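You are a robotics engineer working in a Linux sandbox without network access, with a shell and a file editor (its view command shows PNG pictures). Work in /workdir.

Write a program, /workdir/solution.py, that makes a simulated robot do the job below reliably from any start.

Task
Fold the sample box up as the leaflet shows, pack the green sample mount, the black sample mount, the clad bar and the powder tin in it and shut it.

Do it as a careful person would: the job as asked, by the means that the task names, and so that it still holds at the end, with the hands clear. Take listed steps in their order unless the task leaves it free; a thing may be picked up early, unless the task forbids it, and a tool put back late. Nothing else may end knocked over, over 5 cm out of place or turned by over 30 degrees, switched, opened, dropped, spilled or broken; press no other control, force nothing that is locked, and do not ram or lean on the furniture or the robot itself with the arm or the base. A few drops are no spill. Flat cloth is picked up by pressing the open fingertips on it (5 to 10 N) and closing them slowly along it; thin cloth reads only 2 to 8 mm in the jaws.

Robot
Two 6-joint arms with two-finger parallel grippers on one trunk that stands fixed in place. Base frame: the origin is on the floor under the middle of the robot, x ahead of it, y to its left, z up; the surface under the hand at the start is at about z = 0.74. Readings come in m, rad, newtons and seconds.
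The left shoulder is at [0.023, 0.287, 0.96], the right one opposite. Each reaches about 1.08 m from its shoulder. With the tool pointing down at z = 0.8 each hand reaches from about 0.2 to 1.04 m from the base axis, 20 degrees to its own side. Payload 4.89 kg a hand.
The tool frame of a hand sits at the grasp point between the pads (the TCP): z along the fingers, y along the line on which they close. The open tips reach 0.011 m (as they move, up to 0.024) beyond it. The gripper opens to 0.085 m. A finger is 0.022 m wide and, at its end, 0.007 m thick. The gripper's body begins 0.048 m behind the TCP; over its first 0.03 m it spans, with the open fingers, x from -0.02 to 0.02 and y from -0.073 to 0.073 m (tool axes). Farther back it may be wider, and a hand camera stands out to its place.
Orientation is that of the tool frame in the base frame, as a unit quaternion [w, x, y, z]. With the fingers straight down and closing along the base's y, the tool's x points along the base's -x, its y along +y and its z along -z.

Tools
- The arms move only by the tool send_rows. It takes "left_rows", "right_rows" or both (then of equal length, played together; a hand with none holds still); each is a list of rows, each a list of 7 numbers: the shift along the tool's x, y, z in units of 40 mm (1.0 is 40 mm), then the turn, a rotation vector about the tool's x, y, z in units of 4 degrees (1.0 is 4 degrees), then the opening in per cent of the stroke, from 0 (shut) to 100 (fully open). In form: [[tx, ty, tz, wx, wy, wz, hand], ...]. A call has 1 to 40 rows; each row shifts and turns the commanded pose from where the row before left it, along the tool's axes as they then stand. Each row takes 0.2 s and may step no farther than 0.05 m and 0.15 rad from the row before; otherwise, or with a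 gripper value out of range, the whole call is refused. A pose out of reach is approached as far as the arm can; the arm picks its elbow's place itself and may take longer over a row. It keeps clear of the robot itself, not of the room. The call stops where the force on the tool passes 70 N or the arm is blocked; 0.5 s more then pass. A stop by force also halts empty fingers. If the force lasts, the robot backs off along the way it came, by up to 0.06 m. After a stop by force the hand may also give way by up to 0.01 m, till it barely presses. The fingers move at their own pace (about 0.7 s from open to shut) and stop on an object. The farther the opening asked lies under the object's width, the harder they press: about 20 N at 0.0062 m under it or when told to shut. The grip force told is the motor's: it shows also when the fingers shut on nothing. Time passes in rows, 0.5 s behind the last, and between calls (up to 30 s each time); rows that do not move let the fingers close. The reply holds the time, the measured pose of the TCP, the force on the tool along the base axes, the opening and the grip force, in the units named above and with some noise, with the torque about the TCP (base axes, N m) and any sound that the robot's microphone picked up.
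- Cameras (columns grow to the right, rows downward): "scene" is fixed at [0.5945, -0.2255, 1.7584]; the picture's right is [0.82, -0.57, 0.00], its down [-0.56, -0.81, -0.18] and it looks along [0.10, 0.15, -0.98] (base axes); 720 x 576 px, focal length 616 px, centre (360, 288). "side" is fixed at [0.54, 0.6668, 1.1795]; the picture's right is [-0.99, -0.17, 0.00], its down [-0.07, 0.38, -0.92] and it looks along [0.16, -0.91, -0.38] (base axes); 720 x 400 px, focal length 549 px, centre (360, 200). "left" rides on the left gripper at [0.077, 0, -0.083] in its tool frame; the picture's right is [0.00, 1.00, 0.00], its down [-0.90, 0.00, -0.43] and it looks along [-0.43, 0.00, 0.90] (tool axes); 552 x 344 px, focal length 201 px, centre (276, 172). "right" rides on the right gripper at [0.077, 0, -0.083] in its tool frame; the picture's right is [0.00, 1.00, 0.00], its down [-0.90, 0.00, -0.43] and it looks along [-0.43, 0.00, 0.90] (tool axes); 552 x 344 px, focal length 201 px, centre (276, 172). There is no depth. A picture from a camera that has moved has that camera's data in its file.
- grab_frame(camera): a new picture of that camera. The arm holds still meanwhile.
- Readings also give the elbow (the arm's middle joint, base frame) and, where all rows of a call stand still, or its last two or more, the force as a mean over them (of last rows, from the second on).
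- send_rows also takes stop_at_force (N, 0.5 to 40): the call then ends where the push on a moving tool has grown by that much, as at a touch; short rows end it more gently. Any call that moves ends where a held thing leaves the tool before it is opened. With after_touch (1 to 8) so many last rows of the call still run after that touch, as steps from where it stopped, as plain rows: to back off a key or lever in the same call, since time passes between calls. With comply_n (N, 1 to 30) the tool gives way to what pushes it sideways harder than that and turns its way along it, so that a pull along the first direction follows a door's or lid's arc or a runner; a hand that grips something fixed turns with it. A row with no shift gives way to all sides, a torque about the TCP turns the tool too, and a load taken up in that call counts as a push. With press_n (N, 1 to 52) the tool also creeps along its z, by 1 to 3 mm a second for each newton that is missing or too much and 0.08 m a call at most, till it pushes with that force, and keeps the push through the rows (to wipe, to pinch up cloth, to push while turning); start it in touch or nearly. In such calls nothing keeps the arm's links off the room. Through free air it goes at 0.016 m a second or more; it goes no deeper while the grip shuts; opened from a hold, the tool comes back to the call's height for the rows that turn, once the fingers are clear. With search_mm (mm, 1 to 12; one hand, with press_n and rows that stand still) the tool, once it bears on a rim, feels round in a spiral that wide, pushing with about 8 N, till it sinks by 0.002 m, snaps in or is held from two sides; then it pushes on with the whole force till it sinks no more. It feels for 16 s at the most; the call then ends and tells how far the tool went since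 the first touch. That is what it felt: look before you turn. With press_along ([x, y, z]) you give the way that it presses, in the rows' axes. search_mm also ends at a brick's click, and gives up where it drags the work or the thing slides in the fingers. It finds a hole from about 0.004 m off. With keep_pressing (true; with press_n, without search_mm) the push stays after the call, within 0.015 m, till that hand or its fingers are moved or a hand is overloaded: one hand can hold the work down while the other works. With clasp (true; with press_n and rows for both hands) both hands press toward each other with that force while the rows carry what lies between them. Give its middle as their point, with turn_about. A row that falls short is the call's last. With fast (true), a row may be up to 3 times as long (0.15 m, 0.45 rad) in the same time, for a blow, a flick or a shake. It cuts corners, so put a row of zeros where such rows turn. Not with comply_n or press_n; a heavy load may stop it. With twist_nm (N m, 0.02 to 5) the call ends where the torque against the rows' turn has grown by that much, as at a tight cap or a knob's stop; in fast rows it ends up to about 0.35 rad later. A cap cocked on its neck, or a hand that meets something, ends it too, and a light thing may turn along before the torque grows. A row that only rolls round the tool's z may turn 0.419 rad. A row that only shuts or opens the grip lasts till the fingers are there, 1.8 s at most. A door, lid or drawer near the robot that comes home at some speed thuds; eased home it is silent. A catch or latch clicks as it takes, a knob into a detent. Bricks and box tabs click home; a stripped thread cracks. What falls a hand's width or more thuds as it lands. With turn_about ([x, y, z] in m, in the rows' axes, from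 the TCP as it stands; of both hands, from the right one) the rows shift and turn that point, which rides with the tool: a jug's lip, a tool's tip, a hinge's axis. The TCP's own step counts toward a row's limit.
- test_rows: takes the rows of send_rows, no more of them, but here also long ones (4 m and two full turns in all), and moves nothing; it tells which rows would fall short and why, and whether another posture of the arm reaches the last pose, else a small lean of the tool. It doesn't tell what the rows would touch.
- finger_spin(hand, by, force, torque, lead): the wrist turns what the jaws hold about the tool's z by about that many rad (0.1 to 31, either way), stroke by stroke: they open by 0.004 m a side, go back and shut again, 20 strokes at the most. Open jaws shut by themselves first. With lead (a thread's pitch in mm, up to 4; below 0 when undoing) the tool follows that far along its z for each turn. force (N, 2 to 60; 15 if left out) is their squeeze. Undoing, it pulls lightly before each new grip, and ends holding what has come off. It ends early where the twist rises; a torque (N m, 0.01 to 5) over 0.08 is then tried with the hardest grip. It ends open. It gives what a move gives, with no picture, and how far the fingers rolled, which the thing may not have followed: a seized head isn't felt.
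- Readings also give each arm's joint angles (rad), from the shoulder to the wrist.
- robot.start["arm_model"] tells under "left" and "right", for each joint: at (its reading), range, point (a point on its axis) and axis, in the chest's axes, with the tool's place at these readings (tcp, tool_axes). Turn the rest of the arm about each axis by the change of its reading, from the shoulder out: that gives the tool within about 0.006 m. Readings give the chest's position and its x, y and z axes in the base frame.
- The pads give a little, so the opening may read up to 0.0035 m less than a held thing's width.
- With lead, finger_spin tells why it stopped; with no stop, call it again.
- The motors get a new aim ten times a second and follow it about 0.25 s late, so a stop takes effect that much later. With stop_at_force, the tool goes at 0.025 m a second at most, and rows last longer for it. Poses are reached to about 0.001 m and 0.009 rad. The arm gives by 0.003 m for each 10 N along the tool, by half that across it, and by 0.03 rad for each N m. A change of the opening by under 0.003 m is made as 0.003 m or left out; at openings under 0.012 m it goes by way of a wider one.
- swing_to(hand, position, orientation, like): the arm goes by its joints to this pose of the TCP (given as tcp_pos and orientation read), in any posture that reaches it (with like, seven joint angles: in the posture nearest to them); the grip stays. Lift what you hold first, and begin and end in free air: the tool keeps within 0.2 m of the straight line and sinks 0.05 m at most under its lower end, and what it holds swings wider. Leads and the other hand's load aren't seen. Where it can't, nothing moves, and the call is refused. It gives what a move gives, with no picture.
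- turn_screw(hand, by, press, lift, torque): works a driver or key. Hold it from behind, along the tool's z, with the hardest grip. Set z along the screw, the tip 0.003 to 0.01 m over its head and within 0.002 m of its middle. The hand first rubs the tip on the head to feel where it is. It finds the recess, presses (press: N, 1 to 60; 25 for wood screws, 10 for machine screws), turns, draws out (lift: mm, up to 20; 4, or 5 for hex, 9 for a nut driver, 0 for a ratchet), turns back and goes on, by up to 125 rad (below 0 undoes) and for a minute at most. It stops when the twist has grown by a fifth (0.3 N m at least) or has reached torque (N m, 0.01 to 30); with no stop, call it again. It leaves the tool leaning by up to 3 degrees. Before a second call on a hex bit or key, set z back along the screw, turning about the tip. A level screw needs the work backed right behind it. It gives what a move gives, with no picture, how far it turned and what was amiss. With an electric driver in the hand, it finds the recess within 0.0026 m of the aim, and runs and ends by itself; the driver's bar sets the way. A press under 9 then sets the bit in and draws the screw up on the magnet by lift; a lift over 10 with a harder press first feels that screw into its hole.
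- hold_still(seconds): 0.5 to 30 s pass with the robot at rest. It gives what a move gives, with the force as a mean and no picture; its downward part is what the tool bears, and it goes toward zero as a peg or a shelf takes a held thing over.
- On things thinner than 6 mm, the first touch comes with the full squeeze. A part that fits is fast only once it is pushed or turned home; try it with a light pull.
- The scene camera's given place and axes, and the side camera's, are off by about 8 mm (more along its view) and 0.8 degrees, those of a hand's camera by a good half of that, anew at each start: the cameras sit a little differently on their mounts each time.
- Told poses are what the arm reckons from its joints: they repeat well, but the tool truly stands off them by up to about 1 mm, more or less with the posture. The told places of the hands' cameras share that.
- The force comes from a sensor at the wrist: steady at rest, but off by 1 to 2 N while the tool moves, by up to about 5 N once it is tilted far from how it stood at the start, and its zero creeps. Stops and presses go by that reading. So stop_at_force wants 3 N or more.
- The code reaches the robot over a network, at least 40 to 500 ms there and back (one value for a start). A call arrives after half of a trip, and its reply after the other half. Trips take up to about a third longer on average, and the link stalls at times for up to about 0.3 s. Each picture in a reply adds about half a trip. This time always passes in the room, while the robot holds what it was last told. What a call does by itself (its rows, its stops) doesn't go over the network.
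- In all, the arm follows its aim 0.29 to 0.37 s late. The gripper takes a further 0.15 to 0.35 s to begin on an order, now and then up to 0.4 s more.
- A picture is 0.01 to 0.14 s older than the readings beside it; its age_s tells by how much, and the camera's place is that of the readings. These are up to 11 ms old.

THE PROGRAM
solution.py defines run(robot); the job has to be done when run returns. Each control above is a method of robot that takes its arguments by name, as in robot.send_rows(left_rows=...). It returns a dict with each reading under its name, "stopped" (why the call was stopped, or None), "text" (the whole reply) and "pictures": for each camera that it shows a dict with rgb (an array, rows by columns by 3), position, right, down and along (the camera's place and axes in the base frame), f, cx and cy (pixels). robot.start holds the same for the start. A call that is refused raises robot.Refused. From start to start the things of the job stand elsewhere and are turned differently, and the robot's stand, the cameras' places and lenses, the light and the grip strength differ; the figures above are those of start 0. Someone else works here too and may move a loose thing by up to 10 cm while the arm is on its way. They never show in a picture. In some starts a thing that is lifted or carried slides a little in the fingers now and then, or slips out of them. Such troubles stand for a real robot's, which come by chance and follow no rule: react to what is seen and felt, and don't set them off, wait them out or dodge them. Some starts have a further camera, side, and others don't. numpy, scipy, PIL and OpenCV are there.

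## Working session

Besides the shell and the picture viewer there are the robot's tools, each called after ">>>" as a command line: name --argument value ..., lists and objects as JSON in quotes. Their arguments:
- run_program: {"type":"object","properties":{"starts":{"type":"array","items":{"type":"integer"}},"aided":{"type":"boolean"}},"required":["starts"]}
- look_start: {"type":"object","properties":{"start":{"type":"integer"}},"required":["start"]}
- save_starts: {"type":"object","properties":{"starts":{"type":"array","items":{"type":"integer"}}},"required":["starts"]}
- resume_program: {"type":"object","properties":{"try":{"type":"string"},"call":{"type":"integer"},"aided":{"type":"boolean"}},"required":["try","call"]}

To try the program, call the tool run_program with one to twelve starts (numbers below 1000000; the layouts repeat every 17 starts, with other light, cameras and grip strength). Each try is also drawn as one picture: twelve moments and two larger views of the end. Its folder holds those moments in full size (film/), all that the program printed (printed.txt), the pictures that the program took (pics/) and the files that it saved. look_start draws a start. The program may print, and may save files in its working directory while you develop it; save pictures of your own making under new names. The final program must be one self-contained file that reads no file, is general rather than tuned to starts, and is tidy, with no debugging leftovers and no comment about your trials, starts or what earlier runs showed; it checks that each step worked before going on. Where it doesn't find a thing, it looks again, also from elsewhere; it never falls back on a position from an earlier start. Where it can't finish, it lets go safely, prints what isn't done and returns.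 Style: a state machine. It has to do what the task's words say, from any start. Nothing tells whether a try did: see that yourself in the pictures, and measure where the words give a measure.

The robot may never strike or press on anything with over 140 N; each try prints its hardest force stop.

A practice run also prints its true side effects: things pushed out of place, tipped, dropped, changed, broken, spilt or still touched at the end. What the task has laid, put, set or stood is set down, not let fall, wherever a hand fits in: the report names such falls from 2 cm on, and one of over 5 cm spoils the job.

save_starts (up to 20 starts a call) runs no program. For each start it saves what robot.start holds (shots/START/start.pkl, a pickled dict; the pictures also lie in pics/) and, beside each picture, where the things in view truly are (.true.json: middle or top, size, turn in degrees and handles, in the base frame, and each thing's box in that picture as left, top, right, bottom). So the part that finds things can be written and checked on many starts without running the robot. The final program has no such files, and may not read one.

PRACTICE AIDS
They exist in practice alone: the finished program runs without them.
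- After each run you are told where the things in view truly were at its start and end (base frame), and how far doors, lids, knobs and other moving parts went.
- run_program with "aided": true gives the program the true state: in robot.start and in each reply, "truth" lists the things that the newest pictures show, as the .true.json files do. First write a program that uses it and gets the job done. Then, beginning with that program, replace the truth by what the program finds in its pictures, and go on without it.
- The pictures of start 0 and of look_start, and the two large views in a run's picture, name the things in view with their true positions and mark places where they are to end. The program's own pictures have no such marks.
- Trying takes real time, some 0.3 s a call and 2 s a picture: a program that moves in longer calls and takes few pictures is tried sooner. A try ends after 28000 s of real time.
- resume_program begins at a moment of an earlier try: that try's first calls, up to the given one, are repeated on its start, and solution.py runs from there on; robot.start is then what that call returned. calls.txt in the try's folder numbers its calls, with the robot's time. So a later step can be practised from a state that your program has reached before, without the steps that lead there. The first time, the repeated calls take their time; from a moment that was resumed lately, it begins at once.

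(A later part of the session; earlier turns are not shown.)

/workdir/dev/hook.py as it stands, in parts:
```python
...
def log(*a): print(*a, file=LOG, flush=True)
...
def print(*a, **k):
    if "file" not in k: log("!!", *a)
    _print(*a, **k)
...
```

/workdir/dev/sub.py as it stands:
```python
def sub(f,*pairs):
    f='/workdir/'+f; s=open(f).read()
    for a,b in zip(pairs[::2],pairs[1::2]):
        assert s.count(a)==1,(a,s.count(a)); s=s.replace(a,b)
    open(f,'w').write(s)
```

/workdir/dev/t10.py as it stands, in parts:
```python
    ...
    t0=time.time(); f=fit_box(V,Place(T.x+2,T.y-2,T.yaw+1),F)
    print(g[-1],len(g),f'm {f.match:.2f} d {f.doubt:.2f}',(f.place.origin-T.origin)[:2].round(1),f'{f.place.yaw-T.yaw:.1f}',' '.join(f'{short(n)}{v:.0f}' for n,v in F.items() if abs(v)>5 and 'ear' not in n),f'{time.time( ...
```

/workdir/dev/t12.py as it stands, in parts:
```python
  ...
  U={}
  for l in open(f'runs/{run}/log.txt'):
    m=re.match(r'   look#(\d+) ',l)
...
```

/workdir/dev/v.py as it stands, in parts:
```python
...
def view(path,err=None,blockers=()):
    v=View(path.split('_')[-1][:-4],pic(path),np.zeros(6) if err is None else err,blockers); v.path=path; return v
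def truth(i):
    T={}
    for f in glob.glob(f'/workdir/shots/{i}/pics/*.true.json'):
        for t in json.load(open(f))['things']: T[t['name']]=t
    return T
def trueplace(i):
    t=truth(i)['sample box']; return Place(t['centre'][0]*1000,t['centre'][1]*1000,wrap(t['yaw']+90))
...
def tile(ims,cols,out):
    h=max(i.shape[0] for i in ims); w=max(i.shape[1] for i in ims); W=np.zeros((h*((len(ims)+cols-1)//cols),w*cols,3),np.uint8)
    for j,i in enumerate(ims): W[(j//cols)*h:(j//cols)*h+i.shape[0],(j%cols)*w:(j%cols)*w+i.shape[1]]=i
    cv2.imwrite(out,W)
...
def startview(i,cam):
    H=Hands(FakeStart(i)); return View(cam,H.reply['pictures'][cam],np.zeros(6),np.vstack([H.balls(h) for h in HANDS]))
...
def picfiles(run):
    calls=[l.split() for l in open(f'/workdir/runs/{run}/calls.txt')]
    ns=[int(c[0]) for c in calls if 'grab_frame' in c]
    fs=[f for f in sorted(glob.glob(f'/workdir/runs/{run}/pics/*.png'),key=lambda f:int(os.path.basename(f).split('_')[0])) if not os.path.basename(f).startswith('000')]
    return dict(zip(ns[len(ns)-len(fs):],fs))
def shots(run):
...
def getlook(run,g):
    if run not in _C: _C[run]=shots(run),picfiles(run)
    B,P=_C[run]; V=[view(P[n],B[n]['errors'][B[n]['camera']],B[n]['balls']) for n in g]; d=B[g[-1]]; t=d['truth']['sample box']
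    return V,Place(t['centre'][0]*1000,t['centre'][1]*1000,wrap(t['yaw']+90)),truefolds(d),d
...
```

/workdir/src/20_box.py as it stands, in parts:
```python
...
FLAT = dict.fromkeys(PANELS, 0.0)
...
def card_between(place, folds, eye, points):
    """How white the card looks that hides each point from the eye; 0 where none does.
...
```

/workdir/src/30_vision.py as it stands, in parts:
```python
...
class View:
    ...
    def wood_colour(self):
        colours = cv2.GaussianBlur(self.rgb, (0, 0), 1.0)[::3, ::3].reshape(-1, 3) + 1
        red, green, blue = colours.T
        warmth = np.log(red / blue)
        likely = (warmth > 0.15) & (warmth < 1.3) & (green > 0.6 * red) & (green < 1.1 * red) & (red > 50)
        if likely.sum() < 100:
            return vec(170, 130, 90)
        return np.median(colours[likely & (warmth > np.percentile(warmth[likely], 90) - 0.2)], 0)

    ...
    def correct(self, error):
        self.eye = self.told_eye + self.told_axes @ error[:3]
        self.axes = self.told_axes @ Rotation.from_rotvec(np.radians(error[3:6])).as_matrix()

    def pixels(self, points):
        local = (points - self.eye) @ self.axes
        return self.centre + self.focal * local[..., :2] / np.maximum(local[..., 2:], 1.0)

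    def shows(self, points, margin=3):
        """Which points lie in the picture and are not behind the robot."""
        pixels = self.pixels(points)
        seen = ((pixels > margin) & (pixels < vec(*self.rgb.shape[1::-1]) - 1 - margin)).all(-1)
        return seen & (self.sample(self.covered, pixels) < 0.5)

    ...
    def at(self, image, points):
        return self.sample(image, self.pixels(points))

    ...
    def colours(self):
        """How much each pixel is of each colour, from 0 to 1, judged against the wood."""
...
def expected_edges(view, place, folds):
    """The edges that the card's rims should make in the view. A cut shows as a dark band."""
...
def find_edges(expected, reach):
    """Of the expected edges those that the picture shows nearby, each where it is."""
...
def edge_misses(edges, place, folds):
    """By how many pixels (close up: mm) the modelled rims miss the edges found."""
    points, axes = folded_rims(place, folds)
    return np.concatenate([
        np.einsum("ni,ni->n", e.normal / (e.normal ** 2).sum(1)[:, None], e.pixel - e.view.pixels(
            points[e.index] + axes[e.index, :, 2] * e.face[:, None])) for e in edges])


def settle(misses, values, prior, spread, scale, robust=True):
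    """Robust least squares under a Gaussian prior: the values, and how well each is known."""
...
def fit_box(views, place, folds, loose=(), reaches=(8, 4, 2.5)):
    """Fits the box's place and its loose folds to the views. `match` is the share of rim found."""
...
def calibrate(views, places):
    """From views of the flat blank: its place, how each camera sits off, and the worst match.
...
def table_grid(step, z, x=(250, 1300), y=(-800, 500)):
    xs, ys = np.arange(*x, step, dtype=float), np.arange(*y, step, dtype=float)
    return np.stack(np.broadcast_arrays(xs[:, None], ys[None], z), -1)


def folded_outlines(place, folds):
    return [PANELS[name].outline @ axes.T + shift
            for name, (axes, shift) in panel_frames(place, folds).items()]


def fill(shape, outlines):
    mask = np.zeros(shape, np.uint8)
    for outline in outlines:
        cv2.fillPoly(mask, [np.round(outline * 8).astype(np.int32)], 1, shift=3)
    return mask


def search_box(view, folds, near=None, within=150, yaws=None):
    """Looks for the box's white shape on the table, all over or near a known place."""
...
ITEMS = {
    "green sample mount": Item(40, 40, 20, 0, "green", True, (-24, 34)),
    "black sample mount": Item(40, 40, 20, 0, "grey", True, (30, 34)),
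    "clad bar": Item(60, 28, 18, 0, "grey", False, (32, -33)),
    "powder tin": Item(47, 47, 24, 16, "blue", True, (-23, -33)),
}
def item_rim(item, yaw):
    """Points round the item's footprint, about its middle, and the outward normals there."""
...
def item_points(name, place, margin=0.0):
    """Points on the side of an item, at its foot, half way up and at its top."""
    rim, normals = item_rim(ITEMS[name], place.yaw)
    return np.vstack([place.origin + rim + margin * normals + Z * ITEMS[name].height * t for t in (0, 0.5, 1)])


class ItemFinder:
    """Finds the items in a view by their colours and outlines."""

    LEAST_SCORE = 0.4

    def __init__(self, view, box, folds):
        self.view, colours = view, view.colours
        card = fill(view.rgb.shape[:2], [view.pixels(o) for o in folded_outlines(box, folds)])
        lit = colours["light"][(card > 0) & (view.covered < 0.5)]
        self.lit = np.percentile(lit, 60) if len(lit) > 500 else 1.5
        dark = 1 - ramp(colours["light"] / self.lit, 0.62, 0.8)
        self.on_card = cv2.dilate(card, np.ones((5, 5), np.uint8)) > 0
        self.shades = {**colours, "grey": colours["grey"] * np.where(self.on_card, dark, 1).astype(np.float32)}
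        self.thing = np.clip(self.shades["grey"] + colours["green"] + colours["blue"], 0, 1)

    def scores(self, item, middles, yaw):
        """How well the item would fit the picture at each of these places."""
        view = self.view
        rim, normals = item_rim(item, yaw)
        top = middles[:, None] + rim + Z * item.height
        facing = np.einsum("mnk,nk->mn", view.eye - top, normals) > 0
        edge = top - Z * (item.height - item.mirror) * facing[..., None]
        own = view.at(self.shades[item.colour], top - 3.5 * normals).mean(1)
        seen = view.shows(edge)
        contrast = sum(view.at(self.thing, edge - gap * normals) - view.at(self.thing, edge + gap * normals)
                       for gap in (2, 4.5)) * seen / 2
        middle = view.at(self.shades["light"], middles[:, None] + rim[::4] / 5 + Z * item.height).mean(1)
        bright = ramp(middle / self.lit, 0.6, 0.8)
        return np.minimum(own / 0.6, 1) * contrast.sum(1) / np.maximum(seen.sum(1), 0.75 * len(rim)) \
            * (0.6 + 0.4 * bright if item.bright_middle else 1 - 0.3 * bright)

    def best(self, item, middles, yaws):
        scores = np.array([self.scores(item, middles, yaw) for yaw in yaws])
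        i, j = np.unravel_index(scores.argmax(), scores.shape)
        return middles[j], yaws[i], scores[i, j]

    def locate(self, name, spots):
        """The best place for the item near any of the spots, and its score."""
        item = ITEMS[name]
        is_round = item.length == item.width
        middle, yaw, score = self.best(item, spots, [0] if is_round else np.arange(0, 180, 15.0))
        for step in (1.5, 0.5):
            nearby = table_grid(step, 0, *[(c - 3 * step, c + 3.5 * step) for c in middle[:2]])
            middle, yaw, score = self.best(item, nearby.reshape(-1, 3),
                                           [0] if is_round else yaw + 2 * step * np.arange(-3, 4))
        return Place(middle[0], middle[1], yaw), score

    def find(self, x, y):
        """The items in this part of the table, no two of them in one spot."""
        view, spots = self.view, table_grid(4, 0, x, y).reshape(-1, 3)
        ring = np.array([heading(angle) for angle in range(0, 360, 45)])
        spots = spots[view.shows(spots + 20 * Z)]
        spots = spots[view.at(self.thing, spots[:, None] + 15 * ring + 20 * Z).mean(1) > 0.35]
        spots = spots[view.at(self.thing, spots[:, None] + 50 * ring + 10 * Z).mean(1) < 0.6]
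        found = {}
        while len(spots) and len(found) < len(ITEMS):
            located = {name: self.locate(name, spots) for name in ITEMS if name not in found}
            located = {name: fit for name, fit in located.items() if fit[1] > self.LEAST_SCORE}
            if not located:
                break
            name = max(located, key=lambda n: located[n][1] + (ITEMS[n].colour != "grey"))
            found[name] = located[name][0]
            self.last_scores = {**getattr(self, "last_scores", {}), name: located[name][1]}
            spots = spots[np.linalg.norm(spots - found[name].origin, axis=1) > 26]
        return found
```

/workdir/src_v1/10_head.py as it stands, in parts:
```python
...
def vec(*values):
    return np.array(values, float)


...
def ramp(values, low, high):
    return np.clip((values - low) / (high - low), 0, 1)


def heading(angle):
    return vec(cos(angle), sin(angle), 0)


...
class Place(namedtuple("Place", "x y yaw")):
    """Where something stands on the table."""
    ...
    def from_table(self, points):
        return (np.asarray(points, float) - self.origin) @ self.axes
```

```bash
cd /workdir && python3 - <<'E'
exec(open('/workdir/dev/v.py').read())
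ims=[]
def get(run,n):
    return getlook(run,[n])
for run,n in (('040_start13',30),('040_start8',391),('040_start8',406),('040_start4',448),('040_start4',457),('040_start2',386)):
    try: V,T,F,d=get(run,n)
    except Exception as e: print(run,n,e); continue
    ims.append(cv2.resize(V[0].rgb.astype(np.uint8)[:,:,::-1],None,fx=1.3,fy=1.3))
for run,n in (('040_start8',408),('040_start8',421),('040_start2',460)):
    V,T,F,d=get(run,n); v=V[0]; c=v.pixels(T.origin).astype(int)
    ims.append(cv2.resize(v.rgb.astype(np.uint8)[c[1]-74:c[1]+74,c[0]-119:c[0]+119,::-1],None,fx=3,fy=3,interpolation=cv2.INTER_CUBIC))
tile(ims,3,'pics/m.png')
E
grep -v '^#' runs/040_start2/log.txt | grep -v 'cheat\|look#' | cut -c1-200 | tail -52 | cut -c1-190
```

```text
== after #82 next ('crease', 'left side') box [ 654.4 -147.8    1.5] cpu 12 true rfe:-20 rs:88 rbe:-20 lbe:1
== after #111 next ('turn_ears', 'left') box [ 652.  -147.6    1.7] cpu 14 true rfe:-20 rs:88 rbe:-20 ls:88 lbe:-20 lfe:-20
== after #126 next ('turn_ears', 'right') box [ 655.5 -147.8   -0.2] cpu 18 true rfe:-20 rs:88 rbe:-20 ls:89 lbe:90 lfe:84
== after #150 next ('roll_front',) box [ 652.1 -146.1   -0.4] cpu 22 true rfe:88 rs:89 rbe:90 ls:89 lbe:90 lfe:84
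== after #164 next ('lock_front',) box [ 653.4 -146.3   -0.2] cpu 24 true rfe:88 rs:89 rbe:90 fw:52 wt:57 ls:89 lbe:90 iw:24 lfe:86
== after #201 next ('place', 'crease', 'right wing') box [ 652.4 -146.5   -0.4] cpu 26 true rfe:90 rs:90 rbe:90 fw:89 wt:91 ls:90 lbe:90 iw:88 lfe:90
== after #214 next ('place', 'crease', 'right wing') box [ 620.1 -149.1    0.4] cpu 27 true rfe:90 rs:90 rbe:89 fw:89 wt:91 ls:90 lbe:90 iw:88 lfe:90
== after #226 next ('crease', 'right wing') box [ 603.3 -149.5    1.1] cpu 28 true rfe:90 rs:90 rbe:89 fw:89 wt:91 ls:90 lbe:90 iw:88 lfe:90
== after #252 next ('crease', 'flap') box [ 603.7 -150.1    1.4] cpu 31 true rfe:90 rs:90 rbe:89 fw:89 wt:91 ls:90 lbe:90 iw:88 lfe:90 lw:1 rw:66
== after #272 next ('crease', 'left wing') box [ 602.1 -147.9    0.4] cpu 32 true rfe:90 rs:90 rbe:89 fw:89 wt:91 ls:90 lbe:90 iw:88 lfe:90 lw:1 rw:66 lf:96
== after #299 next ('raise_back',) box [ 600.1 -146.2   -0.1] cpu 35 true rfe:90 rs:90 rbe:89 fw:89 wt:91 ls:90 lbe:90 iw:88 lfe:90 lw:66 rw:66 lf:96
== after #324 next ('raise_back',) box [ 596.  -146.3   -1.2] cpu 37 true rfe:90 rs:90 rbe:90 fw:89 wt:91 ls:90 lbe:90 iw:88 lfe:90 lw:66 rw:66 lf:95
== after #348 next ('place', 'pack', 'green sample mount') box [ 595.  -146.1   -2.1] cpu 40 true rfe:90 rs:90 bw:45 rbe:90 fw:89 wt:91 ls:90 lbe:90 iw:88 lfe:90 lw:66 rw:66 lf:95
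== after #360 next ('place', 'pack', 'green sample mount') box [ 630.4 -149.2   -1.4] cpu 41 true rfe:90 rs:90 bw:42 rbe:90 fw:89 wt:91 ls:90 lbe:90 l:-1 iw:88 lfe:90 lw:66 rw:66 lf:95
== after #372 next ('pack', 'green sample mount') box [ 643.1 -149.    -1.2] cpu 42 true rfe:90 rs:90 bw:41 rbe:89 fw:89 wt:91 ls:90 lbe:90 l:-1 iw:88 lfe:90 lw:66 rw:66 lf:95
   items#375 scene green [767. 149.   0.] miss 2.0 powde [ 852.5 -467.5    0. ] miss 0.7 clad  [ 674. -388.  158.] miss 1.0 black [681.   60.5   0. ] miss 2.5
   carry green sample mount ('left', 40, 210, 0) [ 620.1 -114.6  -31.2]
   items#377 left powde [ 852.5 -467.5    0. ] miss 0.7 clad  [ 674. -388.  158.] miss 1.0 black [681.   60.5   0. ] miss 2.5 green [766.5 148.5   0. ] miss 1.6
   items#386 left powde [ 852.5 -467.5    0. ] miss 0.7 clad  [600.1 -79.6  91. ] miss 316.1 black [681.   60.5   0. ] miss 2.5 green [ 621.6 -115.1    0. ] miss 1.6
== after #386 next ('pack', 'black sample mount') box [ 643.3 -149.1   -1.2] cpu 45 true rfe:90 rs:90 bw:41 rbe:89 fw:89 wt:91 ls:90 lbe:90 l:-1 iw:88 lfe:90 lw:66 rw:66 lf:95
   items#388 scene clad  [ 674. -388.  158.] miss 1.0 green [ 619. -115.    0.] miss 1.0 powde [ 852.5 -467.5    0. ] miss 0.7 black [681.   60.5   0. ] miss 2.5
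   carry black sample mount ('left', 40, 180, 0) [ 674.  -115.8   -1.2]
   items#390 left clad  [ 674. -388.  158.] miss 1.0 green [ 619. -115.    0.] miss 1.0 powde [ 852.5 -467.5    0. ] miss 0.7 black [680.5  59.    0. ] miss 1.1
   items#399 left clad  [ 674. -388.  158.] miss 1.0 green [ 619. -115.    0.] miss 1.0 powde [ 852.5 -467.5    0. ] miss 0.7 black [ 673.  -115.3    0. ] miss 1.2
== after #399 next ('pack', 'clad bar') box [ 643.3 -149.1   -1.2] cpu 48 true rfe:90 rs:90 bw:41 rbe:89 fw:89 wt:91 ls:90 lbe:90 l:-1 iw:88 lfe:90 lw:66 rw:66 lf:95
   items#401 scene green [ 619. -115.    0.] miss 1.0 powde [ 852.5 -467.5    0. ] miss 0.7 clad  [ 674. -388.  158.] miss 1.0 black [ 673.  -116.5    0. ] miss 1.1
   carry clad bar ('right', 28, 0, 0) [ 674.6 -183.8   88.8]
   items#403 right green [ 619. -115.    0.] miss 1.0 powde [ 852.5 -467.5    0. ] miss 0.7 black [ 673.  -116.5    0. ] miss 1.1 clad  [ 676.5 -388.   158. ] miss 2.7
   items#412 right green [ 619. -115.    0.] miss 1.0 powde [ 852.5 -467.5    0. ] miss 0.7 black [ 673.  -116.5    0. ] miss 1.1
== after #412 next ('find_items',) box [ 643.3 -149.2   -1.2] cpu 51 true rfe:90 rs:90 bw:41 rbe:89 fw:89 wt:91 ls:90 lbe:90 l:-1 iw:88 lfe:90 lw:66 rw:66 lf:95
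   items#414 scene green [ 619. -115.    0.] miss 1.0 powde [ 852.5 -467.5    0. ] miss 0.7 clad  [807.  242.5  90. ] miss 444.3
   items#416 left powde [ 851.  -467.5    0. ] miss 1.1 green [ 619.5 -115.5    0. ] miss 0.7 clad  [ 676. -184.   89.] miss 2.0 black [ 673.5 -116.     0. ] miss 0.5
== after #418 next ('pack', 'powder tin') box [ 643.3 -149.2   -1.2] cpu 55 true rfe:90 rs:90 bw:41 rbe:89 fw:89 wt:91 ls:90 lbe:90 l:-1 iw:88 lfe:90 lw:66 rw:66 lf:95
   items#420 scene green [ 619. -115.    0.] miss 1.0 powde [ 852.5 -467.5    0. ] miss 0.7 clad  [807.  242.5  90. ] miss 444.3
   items#422 scene green [ 619. -115.    0.] miss 1.0 powde [ 852.5 -467.5    0. ] miss 0.7 clad  [807.  242.5  90. ] miss 444.3
   carry powder tin ('right', 47, 180, 12) [ 856. -454.    0.]
   items#424 right green [ 619. -115.    0.] miss 1.0 clad  [807.  242.5  90. ] miss 444.3 powde [ 851.5 -468.     0. ] miss 0.5
   items#433 right green [ 619. -115.    0.] miss 1.0 clad  [807.  242.5  90. ] miss 444.3 powde [ 856.5 -454.5    0. ] miss 0.7
== after #433 next ('find_items',) box [ 643.3 -149.2   -1.2] cpu 62 true rfe:90 rs:90 bw:41 rbe:89 fw:89 wt:91 ls:90 lbe:90 l:-1 iw:88 lfe:90 lw:66 rw:66 lf:95
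   items#435 scene green [ 619. -115.    0.] miss 1.0 powde [ 858. -455.    0.] miss 1.4 clad  [807.  242.5  90. ] miss 444.3
   items#437 left green [ 620. -116.    0.] miss 1.0 powde [ 856. -454.    0.] miss 1.0 clad  [ 676.  -183.5   91. ] miss 1.5 black [ 673.5 -116.     0. ] miss 0.5
== after #439 next ('pack', 'powder tin') box [ 643.3 -149.2   -1.2] cpu 65 true rfe:90 rs:90 bw:41 rbe:89 fw:89 wt:91 ls:90 lbe:90 l:-1 iw:88 lfe:90 lw:66 rw:66 lf:95
   items#441 scene green [ 619. -115.    0.] miss 1.0 powde [ 858. -455.    0.] miss 1.4 clad  [807.  242.5  90. ] miss 444.3
   carry powder tin ('right', 47, 180, 0) [ 620.2 -181.2   -1.2]
   items#443 right green [ 619. -115.    0.] miss 1.0 clad  [807.  242.5  90. ] miss 444.3 powde [ 857. -454.    0.] miss 0.0
   items#452 right green [ 619. -115.    0.] miss 1.0 clad  [807.  242.5  90. ] miss 444.3 powde [ 621.7 -181.2    0. ] miss 1.7
== after #452 next ('find_items',) box [ 643.3 -149.2   -1.2] cpu 69 true rfe:90 rs:90 bw:41 rbe:89 fw:89 wt:91 ls:90 lbe:90 l:-1 iw:88 lfe:90 lw:66 rw:66 lf:95
   items#455 scene green [ 619. -115.    0.] miss 1.0 powde [ 620.  -180.5    0. ] miss 0.5 clad  [807.  242.5  90. ] miss 444.3
   items#458 left green [ 619.5 -116.     0. ] miss 1.1 powde [ 621. -183.    0.] miss 2.2 black [ 673.5 -116.5    0. ] miss 0.7 clad  [ 675.5 -184.    90. ] miss 2.1
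== after #460 next ('shut',) box [ 643.3 -149.2   -1.2] cpu 72 true rfe:90 rs:90 bw:41 rbe:89 fw:89 wt:91 ls:90 lbe:90 l:-1 iw:88 lfe:90 lw:66 rw:66 lf:95
== after #488 next None box [ 639.4 -146.    -2.6] cpu 76 true rfe:90 rs:90 bw:41 rbe:90 fw:89 wt:91 ls:90 lbe:90 l:92 iw:88 lfe:90 lw:87 rw:87 lf:95
!! The box is folded, packed and shut.
```

View /workdir/pics/m.png

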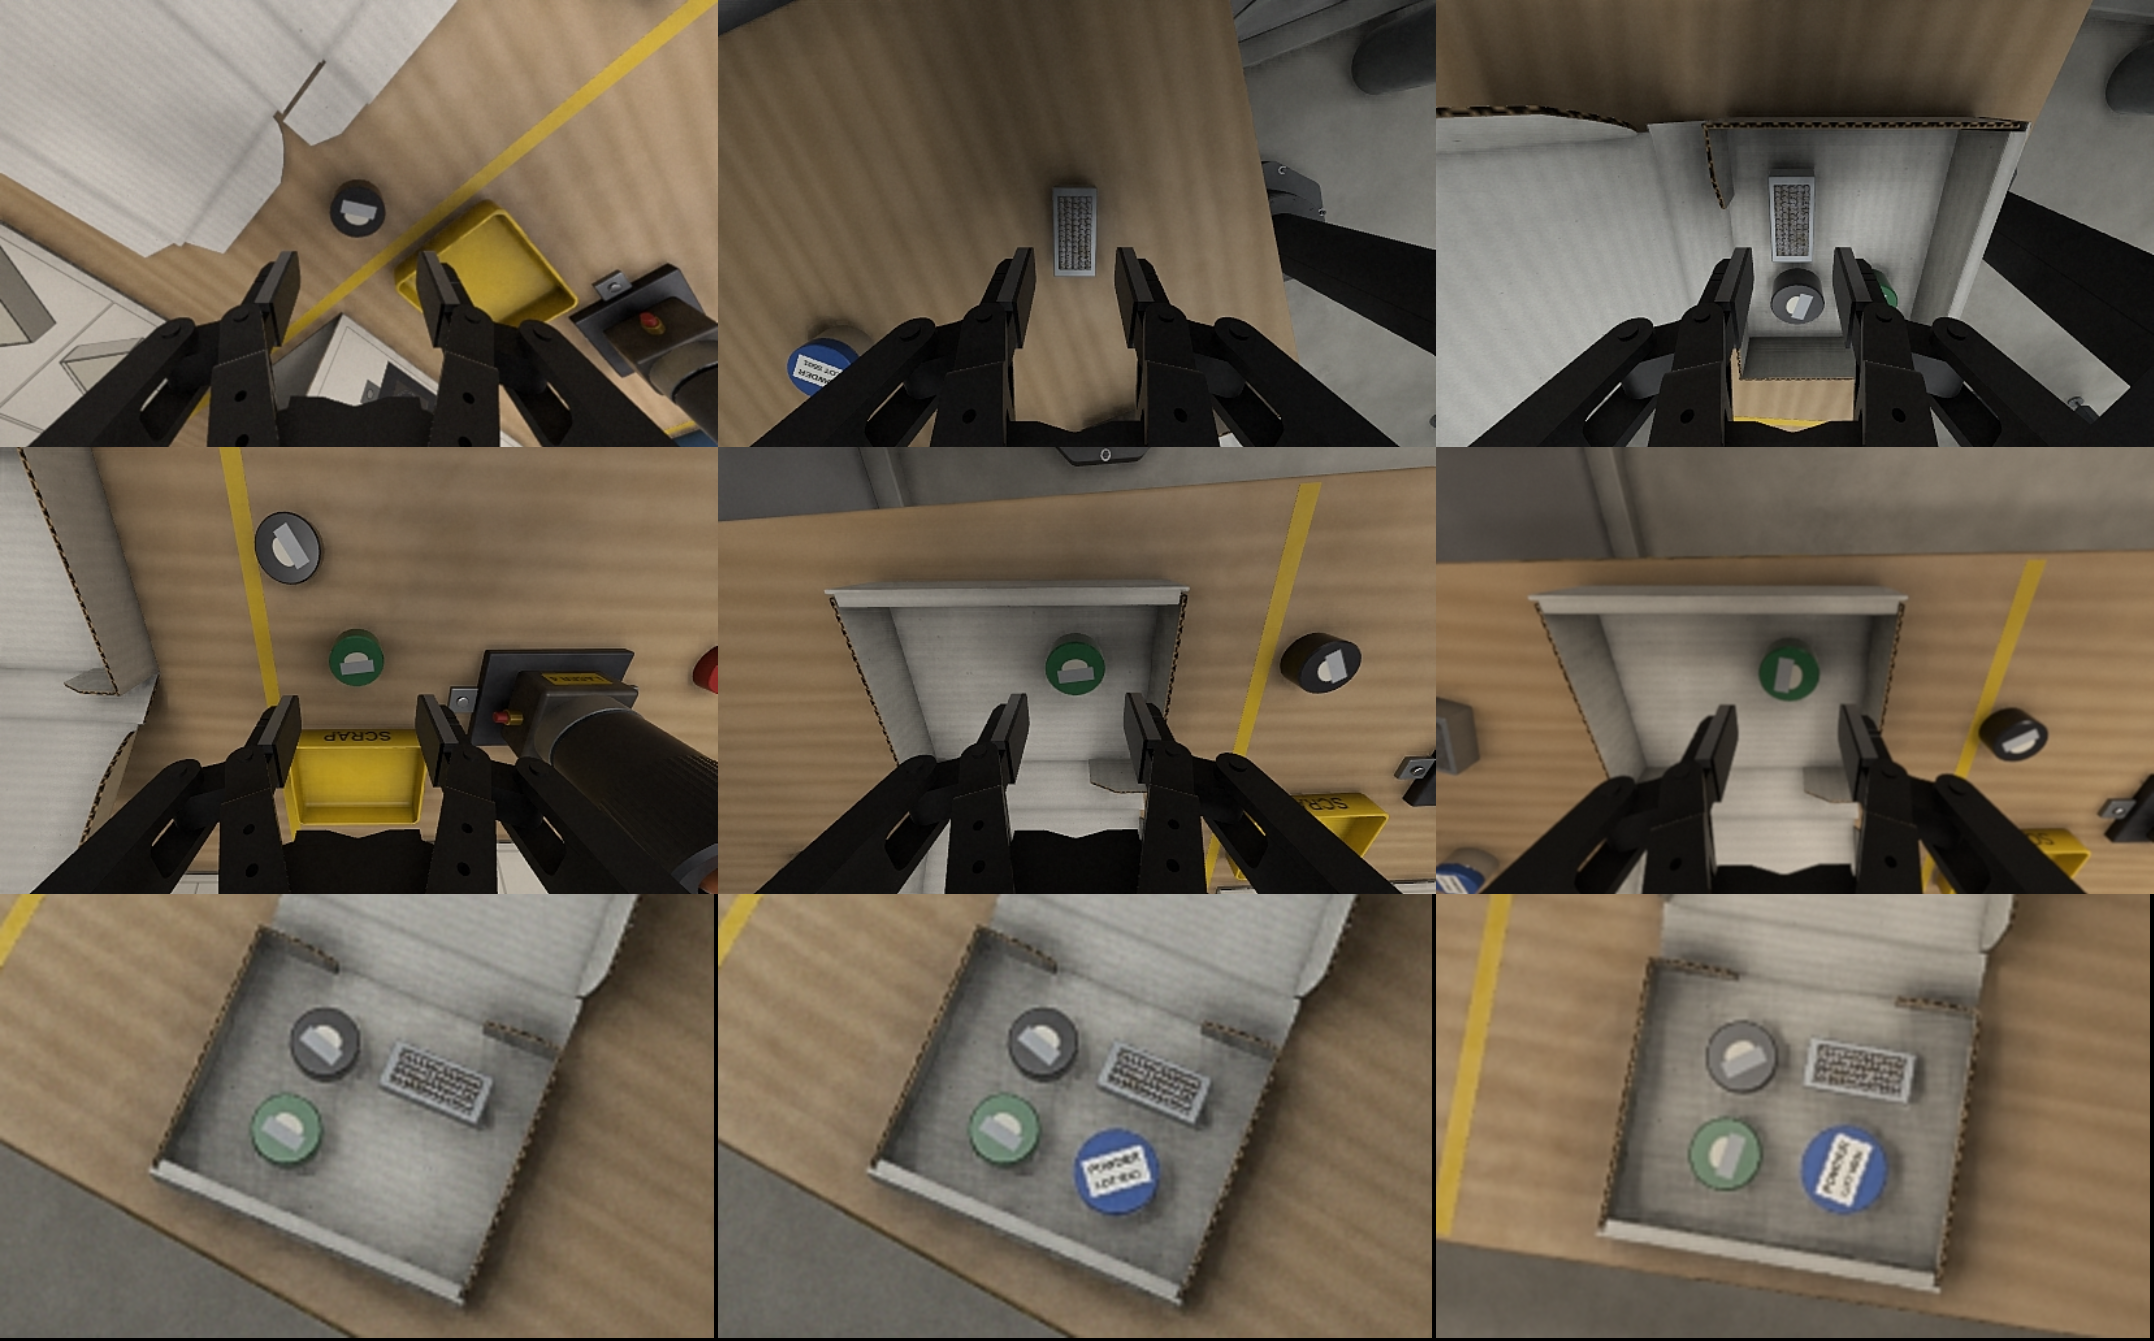

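```bash
cd /workdir && python3 - <<'E'
exec(open('/workdir/dev/v.py').read())
V,T,F,d=getlook('040_start13',[30]); v=V[0]; print(v.wood)
I=ItemFinder(v,T,F); print(I.lit)
p=np.array(d['truth']['black sample mount']['centre'])*1000; p[2]=0
print(I.locate('black sample mount',p[None]))
tile([(np.clip(x,0,1)*255).astype(np.uint8)[...,None].repeat(3,2) for x in (I.thing,v.colours['wood'],v.colours['grey'],v.colours['green'])],2,'pics/m.png')
print(v.rgb[50,500],v.rgb[220,400],v.rgb[100,100])
for run in ('040_start13','040_start2','040_start4','040_start8'):
    B=shots(run); P=picfiles(run)
    for c in ('scene','left','right'):
        w=np.array([view(P[n],None,B[n]['balls']).wood for n in list(B)[::3] if B[n]['camera']==c])
        if len(w): print(run,c,np.percentile(np.log(w[:,0]/w[:,2]),[0,10,50,90,100]),np.percentile(w[:,1],[0,10,50,90,100]))
E
```

```text
[155.48 128.96  53.7 ]
1.3546904
(Place(x=np.float64(829.0), y=np.float64(32.0), yaw=0), np.float64(0.0))
[180. 152. 125.] [158. 131.  55.] [176. 170. 164.]
040_start13 scene [0.44 0.44 0.44 0.44 0.44] [149.05 149.06 149.18 150.85 152.5 ]
040_start13 left [0.45 0.51 0.75 1.   1.06] [129.95 130.26 131.51 132.76 133.07]
040_start2 scene [0.55 0.55 0.55 0.56 0.57] [ 95.27  98.6  103.93 110.78 112.95]
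040_start2 left [0.54 0.55 0.57 0.58 0.59] [ 83.47  88.24 103.25 113.21 119.14]
040_start2 right [0.64 0.64 0.66 0.66 0.66] [90.49 90.96 92.85 97.84 99.09]
040_start4 scene [0.4  0.41 0.42 0.43 0.45] [ 77.45  86.4   91.96  98.37 102.41]
040_start4 left [0.45 0.46 0.47 0.5  0.61] [ 83.17  88.79 105.62 116.62 123.81]
040_start4 right [0.38 0.38 0.38 0.38 0.38] [106.86 106.86 106.86 106.86 106.86]
040_start8 scene [0.45 0.46 0.46 0.47 0.51] [ 94.03  97.52 100.64 106.54 110.34]
040_start8 left [0.52 0.53 0.54 0.56 0.57] [ 93.11  98.12 111.46 119.46 120.74]
040_start8 right [0.4  0.41 0.43 0.44 0.44] [ 69.58  75.21  91.57 103.28 104.51]
```

```bash
cd /workdir && python3 - <<'E'
exec(open('dev/sub.py').read())
s=open('src/30_vision.py').read()
s=s[:s.index('class ItemFinder')]+'''class ItemFinder:
    """Finds the items in a view: on wood by their colours, and on card, which is grey too, by outline."""

    LEAST_SCORE = 0.4

    def __init__(self, view, box, folds):
        self.view, self.box, self.folds, colours = view, box, folds, view.colours
        card = fill(view.rgb.shape[:2], [view.pixels(o) for o in folded_outlines(box, folds)])
        self.card = cv2.dilate(card, np.ones((5, 5), np.uint8)).astype(np.float32)
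        self.thing = np.clip(colours["grey"] * (1 - self.card) + colours["green"] + colours["blue"], 0, 1)
        self.light = np.log(colours["light"])
        self.lively = ramp(np.abs(self.light - cv2.blur(self.light, (7, 7))), 0.02, 0.08)

    def in_sight(self, points):
        return self.view.shows(points) & (card_between(self.box, self.folds, self.view.eye, points) == 0)

    def scores(self, item, middles, yaw):
        """How well the item would fit the picture at each of these places."""
        view = self.view
        rim, normals = item_rim(item, yaw)
        top = middles[:, None] + rim + Z * item.height
        facing = np.einsum("mnk,nk->mn", view.eye - top, normals) > 0
        edge = top - Z * (item.height - item.mirror) * facing[..., None]
        seen = view.shows(edge)
        share = seen / np.maximum(seen.sum(1, keepdims=True), 0.75 * len(rim))
        contrast = sum(view.at(self.thing, edge - gap * normals) - view.at(self.thing, edge + gap * normals)
                       for gap in (2, 4.5)) / 2
        across = np.array([view.at(self.light, edge + gap * normals) for gap in (-3, -1.5, 0, 1.5, 3)])
        outline = ramp(np.abs(across[2:] - across[:-2]).max(0), 0.05, 0.15)
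        face = middles[:, None] + rim[::2] * 0.45 + Z * item.height
        on_card = (view.at(self.card, edge).mean(1) > 0.2) * ramp(view.at(self.lively, face).mean(1), 0.1, 0.3)
        shape = np.maximum((contrast * share).sum(1), on_card * ramp((outline * share).sum(1), 0.6, 1.1))
        own = view.at(view.colours[item.colour], top - 3.5 * normals).mean(1)
        middle = view.at(view.colours["light"], middles[:, None] + rim[::4] / 5 + Z * item.height).mean(1)
        bright = ramp(middle, 0.85, 1.15)
        return np.minimum(own / 0.6, 1) * shape * (0.7 + 0.3 * bright if item.bright_middle else 1 - 0.2 * bright)

    def best(self, item, middles, yaws):
        scores = np.array([self.scores(item, middles, yaw) for yaw in yaws])
        i, j = np.unravel_index(scores.argmax(), scores.shape)
        return middles[j], yaws[i], scores[i, j]

    def locate(self, name, spots):
        """The best place for the item near any of the spots, and its score."""
        item = ITEMS[name]
        is_round = item.length == item.width
        middle, yaw, score = self.best(item, spots, [0] if is_round else np.arange(0, 180, 10.0))
        for step in (1.5, 0.5):
            middle, yaw, score = self.best(item, spots_round(middle, 3 * step, step),
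                                           [0] if is_round else yaw + 2 * step * np.arange(-3, 4))
        return Place(middle[0], middle[1], yaw), score

    def near(self, name, place):
        """Where the item is, if it is about where it was taken to be."""
        found, score = self.locate(name, spots_round(place, 9, 3))
        return found if score > self.LEAST_SCORE else None

    def search(self, names, spots):
        """Those of the items that stand at any of the spots, no two of them in one."""
        view, ring = self.view, np.array([heading(angle) for angle in range(0, 360, 45)])
        spots = spots[self.in_sight(spots + 18 * Z)]
        spots = spots[view.at(self.thing + self.card * self.lively, spots[:, None] + 13 * ring + 20 * Z).mean(1) > 0.35]
        spots = spots[view.at(self.thing, spots[:, None] + 50 * ring + 10 * Z).mean(1) < 0.6]
        found = {}
        while len(spots):
            located = {name: self.locate(name, spots) for name in names if name not in found}
            located = {name: fit for name, fit in located.items() if fit[1] > self.LEAST_SCORE}
            if not located:
                break
            name = max(located, key=lambda n: located[n][1] + (ITEMS[n].colour != "grey"))
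            found[name] = located[name][0]
            spots = spots[np.linalg.norm(spots - found[name].origin, axis=1) > 30]
        return found
'''
open('src/30_vision.py','w').write(s)
sub('src/30_vision.py','''(green < 1.1 * red) & (red > 50)
''','''(green < 1.1 * red) & (red > 50)
        likely &= green ** 2 < 1.35 * red * blue
''','''def folded_outlines(''','''def spots_round(middle, reach, step):
    return table_grid(step, 0, *[(c - reach, c + reach + step / 2) for c in middle[:2]]).reshape(-1, 3)


def folded_outlines(''')
E
cat > dev/t13.py <<'E'
exec(open('/workdir/dev/v.py').read())
# per picture with items#: true score near the truth, best false score elsewhere
import re
def report(tag,v,T,F,tr,wide):
    I=ItemFinder(v,T,F); P={n:Place(tr[n]['centre'][0]*1000,tr[n]['centre'][1]*1000,tr[n]['yaw']) for n in ITEMS if n in tr}; out=[]
    for n,p in P.items():
        if I.in_sight(item_points(n,p)[-24:]).mean()<0.9 or (not wide and np.linalg.norm((p.origin-v.eye)[:2])>130): continue
        f,s=I.locate(n,spots_round(p,9,3)); out.append(f"{n[:2]}{'*' if np.abs(T.from_table(p.origin)).max()<80 else ''} {s:.2f}/{np.linalg.norm(f.origin-p.origin):.0f}")
    if wide:
        sp=table_grid(4,0,(400,1000),(-600,330)).reshape(-1,3)
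        for p in P.values(): sp=sp[np.linalg.norm(sp-p.origin,axis=1)>30]
        sc={}; loc=I.locate
        def L(n,s):
            r=loc(n,s); sc[n]=max(sc.get(n,(0,0)),(r[1],tuple(r[0]))); return r
        I.locate=L; t0=time.time(); I.search(ITEMS,sp)
        out+=['| false']+[f"{n[:2]} {s:.2f}@{p[0]:.0f},{p[1]:.0f}" for n,(s,p) in sc.items() if s>0.25]+[f'{time.time()-t0:.1f}s']
    print(tag,*out)
for run in sys.argv[1:]:
    if run.isdigit():
        i=int(run); v=startview(i,'scene'); T=fit_box([v],search_box(v,FLAT,trueplace(i),30,trueplace(i).yaw+np.arange(-3,4,3)),FLAT).place
        e=calibrate([v],[T]); 
        def mis(er):
            v.correct(er); return edge_misses([ed],trueplace(i),FLAT)
        er=np.zeros(6)
        for r in (16,12,8,5,2.5):
            v.correct(er); ed=find_edges(expected_edges(v,trueplace(i),FLAT),r); er,_=settle(mis,er,np.zeros(6),vec(8,8,16,.8,.8,.8),r/3)
        v.correct(er); report(f's{i}',v,trueplace(i),FLAT,truth(i),True); continue
    last=None
    for l in open(f'runs/{run}/log.txt'):
        m=re.match(r'   items#(\d+) (\w+)',l)
        if m and int(m[1]) in shots(run):
            V,T,F,d=getlook(run,[int(m[1])]); key=str([d['truth'].get(n,{}).get('centre') for n in ITEMS])+m[2]
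            if key!=last and np.any(d['errors']['scene']): report(f'{run[-2:]} {m[1]} {m[2][0]}',V[0],T,F,d['truth'],m[2]=='scene')
            last=key
E
python3 dev/t13.py 040_start2 040_start8 040_start13 > /tmp/a & python3 dev/t13.py $(seq 0 16) > /tmp/b; wait; cat /tmp/a /tmp/b
```

```text
t2 13 s gr 0.91/2 bl 0.84/2 cl 0.98/1 po 0.76/1 | false bl 0.35@991,76 cl 0.51@806,242 1.4s
t2 17 l bl 0.81/1
t2 26 l bl 0.78/1
t2 375 s gr 0.91/2 bl 0.78/2 cl 0.97/1 po 0.75/1 | false bl 0.35@990,76 cl 0.51@807,242 1.5s
t2 377 l gr 0.88/1
t2 386 l gr* 0.76/2
t2 388 s gr* 0.97/1 bl 0.78/2 cl 0.97/1 po 0.75/1 | false bl 0.35@990,76 cl 0.51@807,242 1.8s
t2 390 l bl 0.84/1
t2 399 l gr* 1.00/1 bl* 0.65/4
t2 401 s gr* 0.97/1 bl* 0.80/4 cl 0.97/1 po 0.75/1 | false bl 0.35@990,76 cl 0.51@807,242 1.5s
t2 403 r cl 0.93/3
t2 412 r gr* 0.86/2 bl* 0.45/3 cl* 0.55/2
t2 414 s gr* 0.96/1 bl* 0.79/4 cl* 0.51/6 po 0.75/1 | false bl 0.35@990,76 cl 0.52@807,242 1.4s
t2 416 l
t2 420 s gr* 0.97/1 bl* 0.80/4 cl* 0.51/6 po 0.75/1 | false bl 0.35@991,76 cl 0.51@807,242 1.4s
t2 424 r po 0.94/0
t2 433 r po 0.93/1
t2 435 s gr* 0.97/1 bl* 0.78/4 cl* 0.51/6 po 0.76/2 | false bl 0.35@991,76 cl 0.51@807,242 1.5s
t2 437 l
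t2 441 s gr* 0.97/1 bl* 0.79/4 cl* 0.51/6 po 0.76/2 | false bl 0.35@991,76 cl 0.51@807,242 1.4s
t2 443 r po 0.96/0
t2 452 r gr* 0.99/3 po* 0.99/2
t2 455 s gr* 0.97/1 bl* 0.79/4 cl* 0.67/2 po* 0.91/0 | false bl 0.35@991,76 cl 0.51@807,242 1.6s
t2 458 l
t8 13 s gr 0.91/2 bl 0.77/2 cl 0.96/2 po 0.73/1 | false bl 0.35@975,-37 cl 0.52@654,292 2.6s
t8 353 l gr 0.97/0 bl 0.92/1
t8 362 l gr* 0.89/3
t8 364 s gr* 0.97/1 bl 0.76/2 cl 0.96/2 po 0.74/1 | false bl 0.34@976,-36 cl 0.53@654,292 2.6s
t8 366 l bl 0.90/1
t8 375 l gr* 1.00/1 bl* 0.71/4
t8 378 s gr* 0.98/1 bl* 0.80/3 cl 0.96/2 po 0.74/1 | false bl 0.36@840,126 cl 0.53@654,292 2.4s
t8 382 r cl 0.83/0
t8 391 r cl 0.81/0
t8 393 s gr* 0.98/1 bl* 0.80/3 cl 0.93/2 po 0.74/1 | false bl 0.36@976,-36 cl 0.47@599,292 2.2s
t8 397 r cl 0.82/2
t8 406 r cl* 0.68/5
t8 408 s gr* 0.97/1 bl* 0.80/3 cl* 0.72/3 po 0.74/1 | false bl 0.36@976,-36 cl 0.48@598,292 2.1s
t8 410 r po 0.99/0
t8 419 r gr* 0.98/3 cl* 0.75/3 po* 0.97/2
t8 421 s gr* 0.97/1 bl* 0.80/3 cl* 0.68/3 po* 0.94/1 | false bl 0.35@975,-37 cl 0.52@654,292 1.8s
s0 gr 0.89/0 bl 0.87/2 cl 0.76/3 po 0.83/3 | false bl 0.35@942,128 cl 0.50@756,293 1.6s
s1 gr 0.97/2 cl 0.91/3 po 0.73/0 | false bl 0.38@944,124 cl 0.48@757,292 1.4s
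s2 gr 0.91/2 bl 0.84/1 cl 0.98/4 po 0.77/4 | false bl 0.35@990,76 cl 0.52@579,230 1.6s
s3 gr 0.93/1 bl 0.80/0 cl 0.91/3 po 0.76/2 | false bl 0.33@992,28 cl 0.50@804,192 1.6s
s4 gr 0.97/3 bl 0.94/1 cl 0.93/1 po 0.89/2 | false bl 0.36@844,75 cl 0.52@604,243 2.1s
s5 gr 0.95/1 bl 0.86/1 cl 0.98/2 po 0.79/1 | false gr 0.37@514,-342 bl 0.36@942,127 cl 0.53@756,294 1.5s
s6 gr 0.91/2 bl 0.77/2 cl 0.94/2 po 0.74/1 | false bl 0.34@604,-588 cl 0.65@607,-599 1.6s
s7 cl 0.90/2 po 0.62/2 | false bl 0.38@614,-552 cl 0.58@619,-564 2.2s
s8 gr 0.92/2 bl 0.78/1 po 0.74/2 | false bl 0.36@842,123 cl 0.50@602,292 2.3s
s9 gr 0.67/5 bl 0.63/3 cl 0.64/2 po 0.80/1 | false bl 0.35@944,124 cl 0.49@666,-480 1.3s
s10 gr 0.97/2 bl 0.76/1 cl 0.97/1 po 0.80/0 | false gr 0.39@678,288 bl 0.40@603,96 cl 0.47@975,20 po 0.32@673,283 2.3s
s11 bl 0.82/1 cl 0.90/3 po 0.80/2 | false bl 0.37@948,-428 cl 0.40@630,270 1.6s
s12 gr 0.94/2 bl 0.68/2 cl 0.82/3 po 0.79/2 | false bl 0.40@945,-67 cl 0.48@977,68 2.0sTraceback (most recent call last):
  File "/workdir/dev/t13.py", line 33, in <module>
    if key!=last and np.any(d['errors']['scene']): report(f'{run[-2:]} {m[1]} {m[2][0]}',V[0],T,F,d['truth'],m[2]=='scene')
                                                   ~~~~~~^^^^^^^^^^^^^^^^^^^^^^^^^^^^^^^^^^^^^^^^^^^^^^^^^^^^^^^^^^^^^^^^^^
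  File "/workdir/dev/t13.py", line 15, in report
    I.locate=L; t0=time.time(); I.search(ITEMS,sp)
                                ~~~~~~~~^^^^^^^^^^
  File "/workdir/src/30_vision.py", line 427, in search
    located = {name: self.locate(name, spots) for name in names if name not in found}
                     ~~~~~~~~~~~^^^^^^^^^^^^^
  File "/workdir/dev/t13.py", line 14, in L
    r=loc(n,s); sc[n]=max(sc.get(n,(0,0)),(r[1],tuple(r[0]))); return r
                      ~~~^^^^^^^^^^^^^^^^^^^^^^^^^^^^^^^^^^^^
TypeError: '>' not supported between instances of 'tuple' and 'int'
Traceback (most recent call last):
  File "/workdir/dev/t13.py", line 27, in <module>
    v.correct(er); report(f's{i}',v,trueplace(i),FLAT,truth(i),True); continue
                   ~~~~~~^^^^^^^^^^^^^^^^^^^^^^^^^^^^^^^^^^^^^^^^^^^
  File "/workdir/dev/t13.py", line 15, in report
    I.locate=L; t0=time.time(); I.search(ITEMS,sp)
                                ~~~~~~~~^^^^^^^^^^
  File "/workdir/src/30_vision.py", line 427, in search
    located = {name: self.locate(name, spots) for name in names if name not in found}
                     ~~~~~~~~~~~^^^^^^^^^^^^^
  File "/workdir/dev/t13.py", line 14, in L
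    r=loc(n,s); sc[n]=max(sc.get(n,(0,0)),(r[1],tuple(r[0]))); return r
                      ~~~^^^^^^^^^^^^^^^^^^^^^^^^^^^^^^^^^^^^
TypeError: '>' not supported between instances of 'tuple' and 'int'
```

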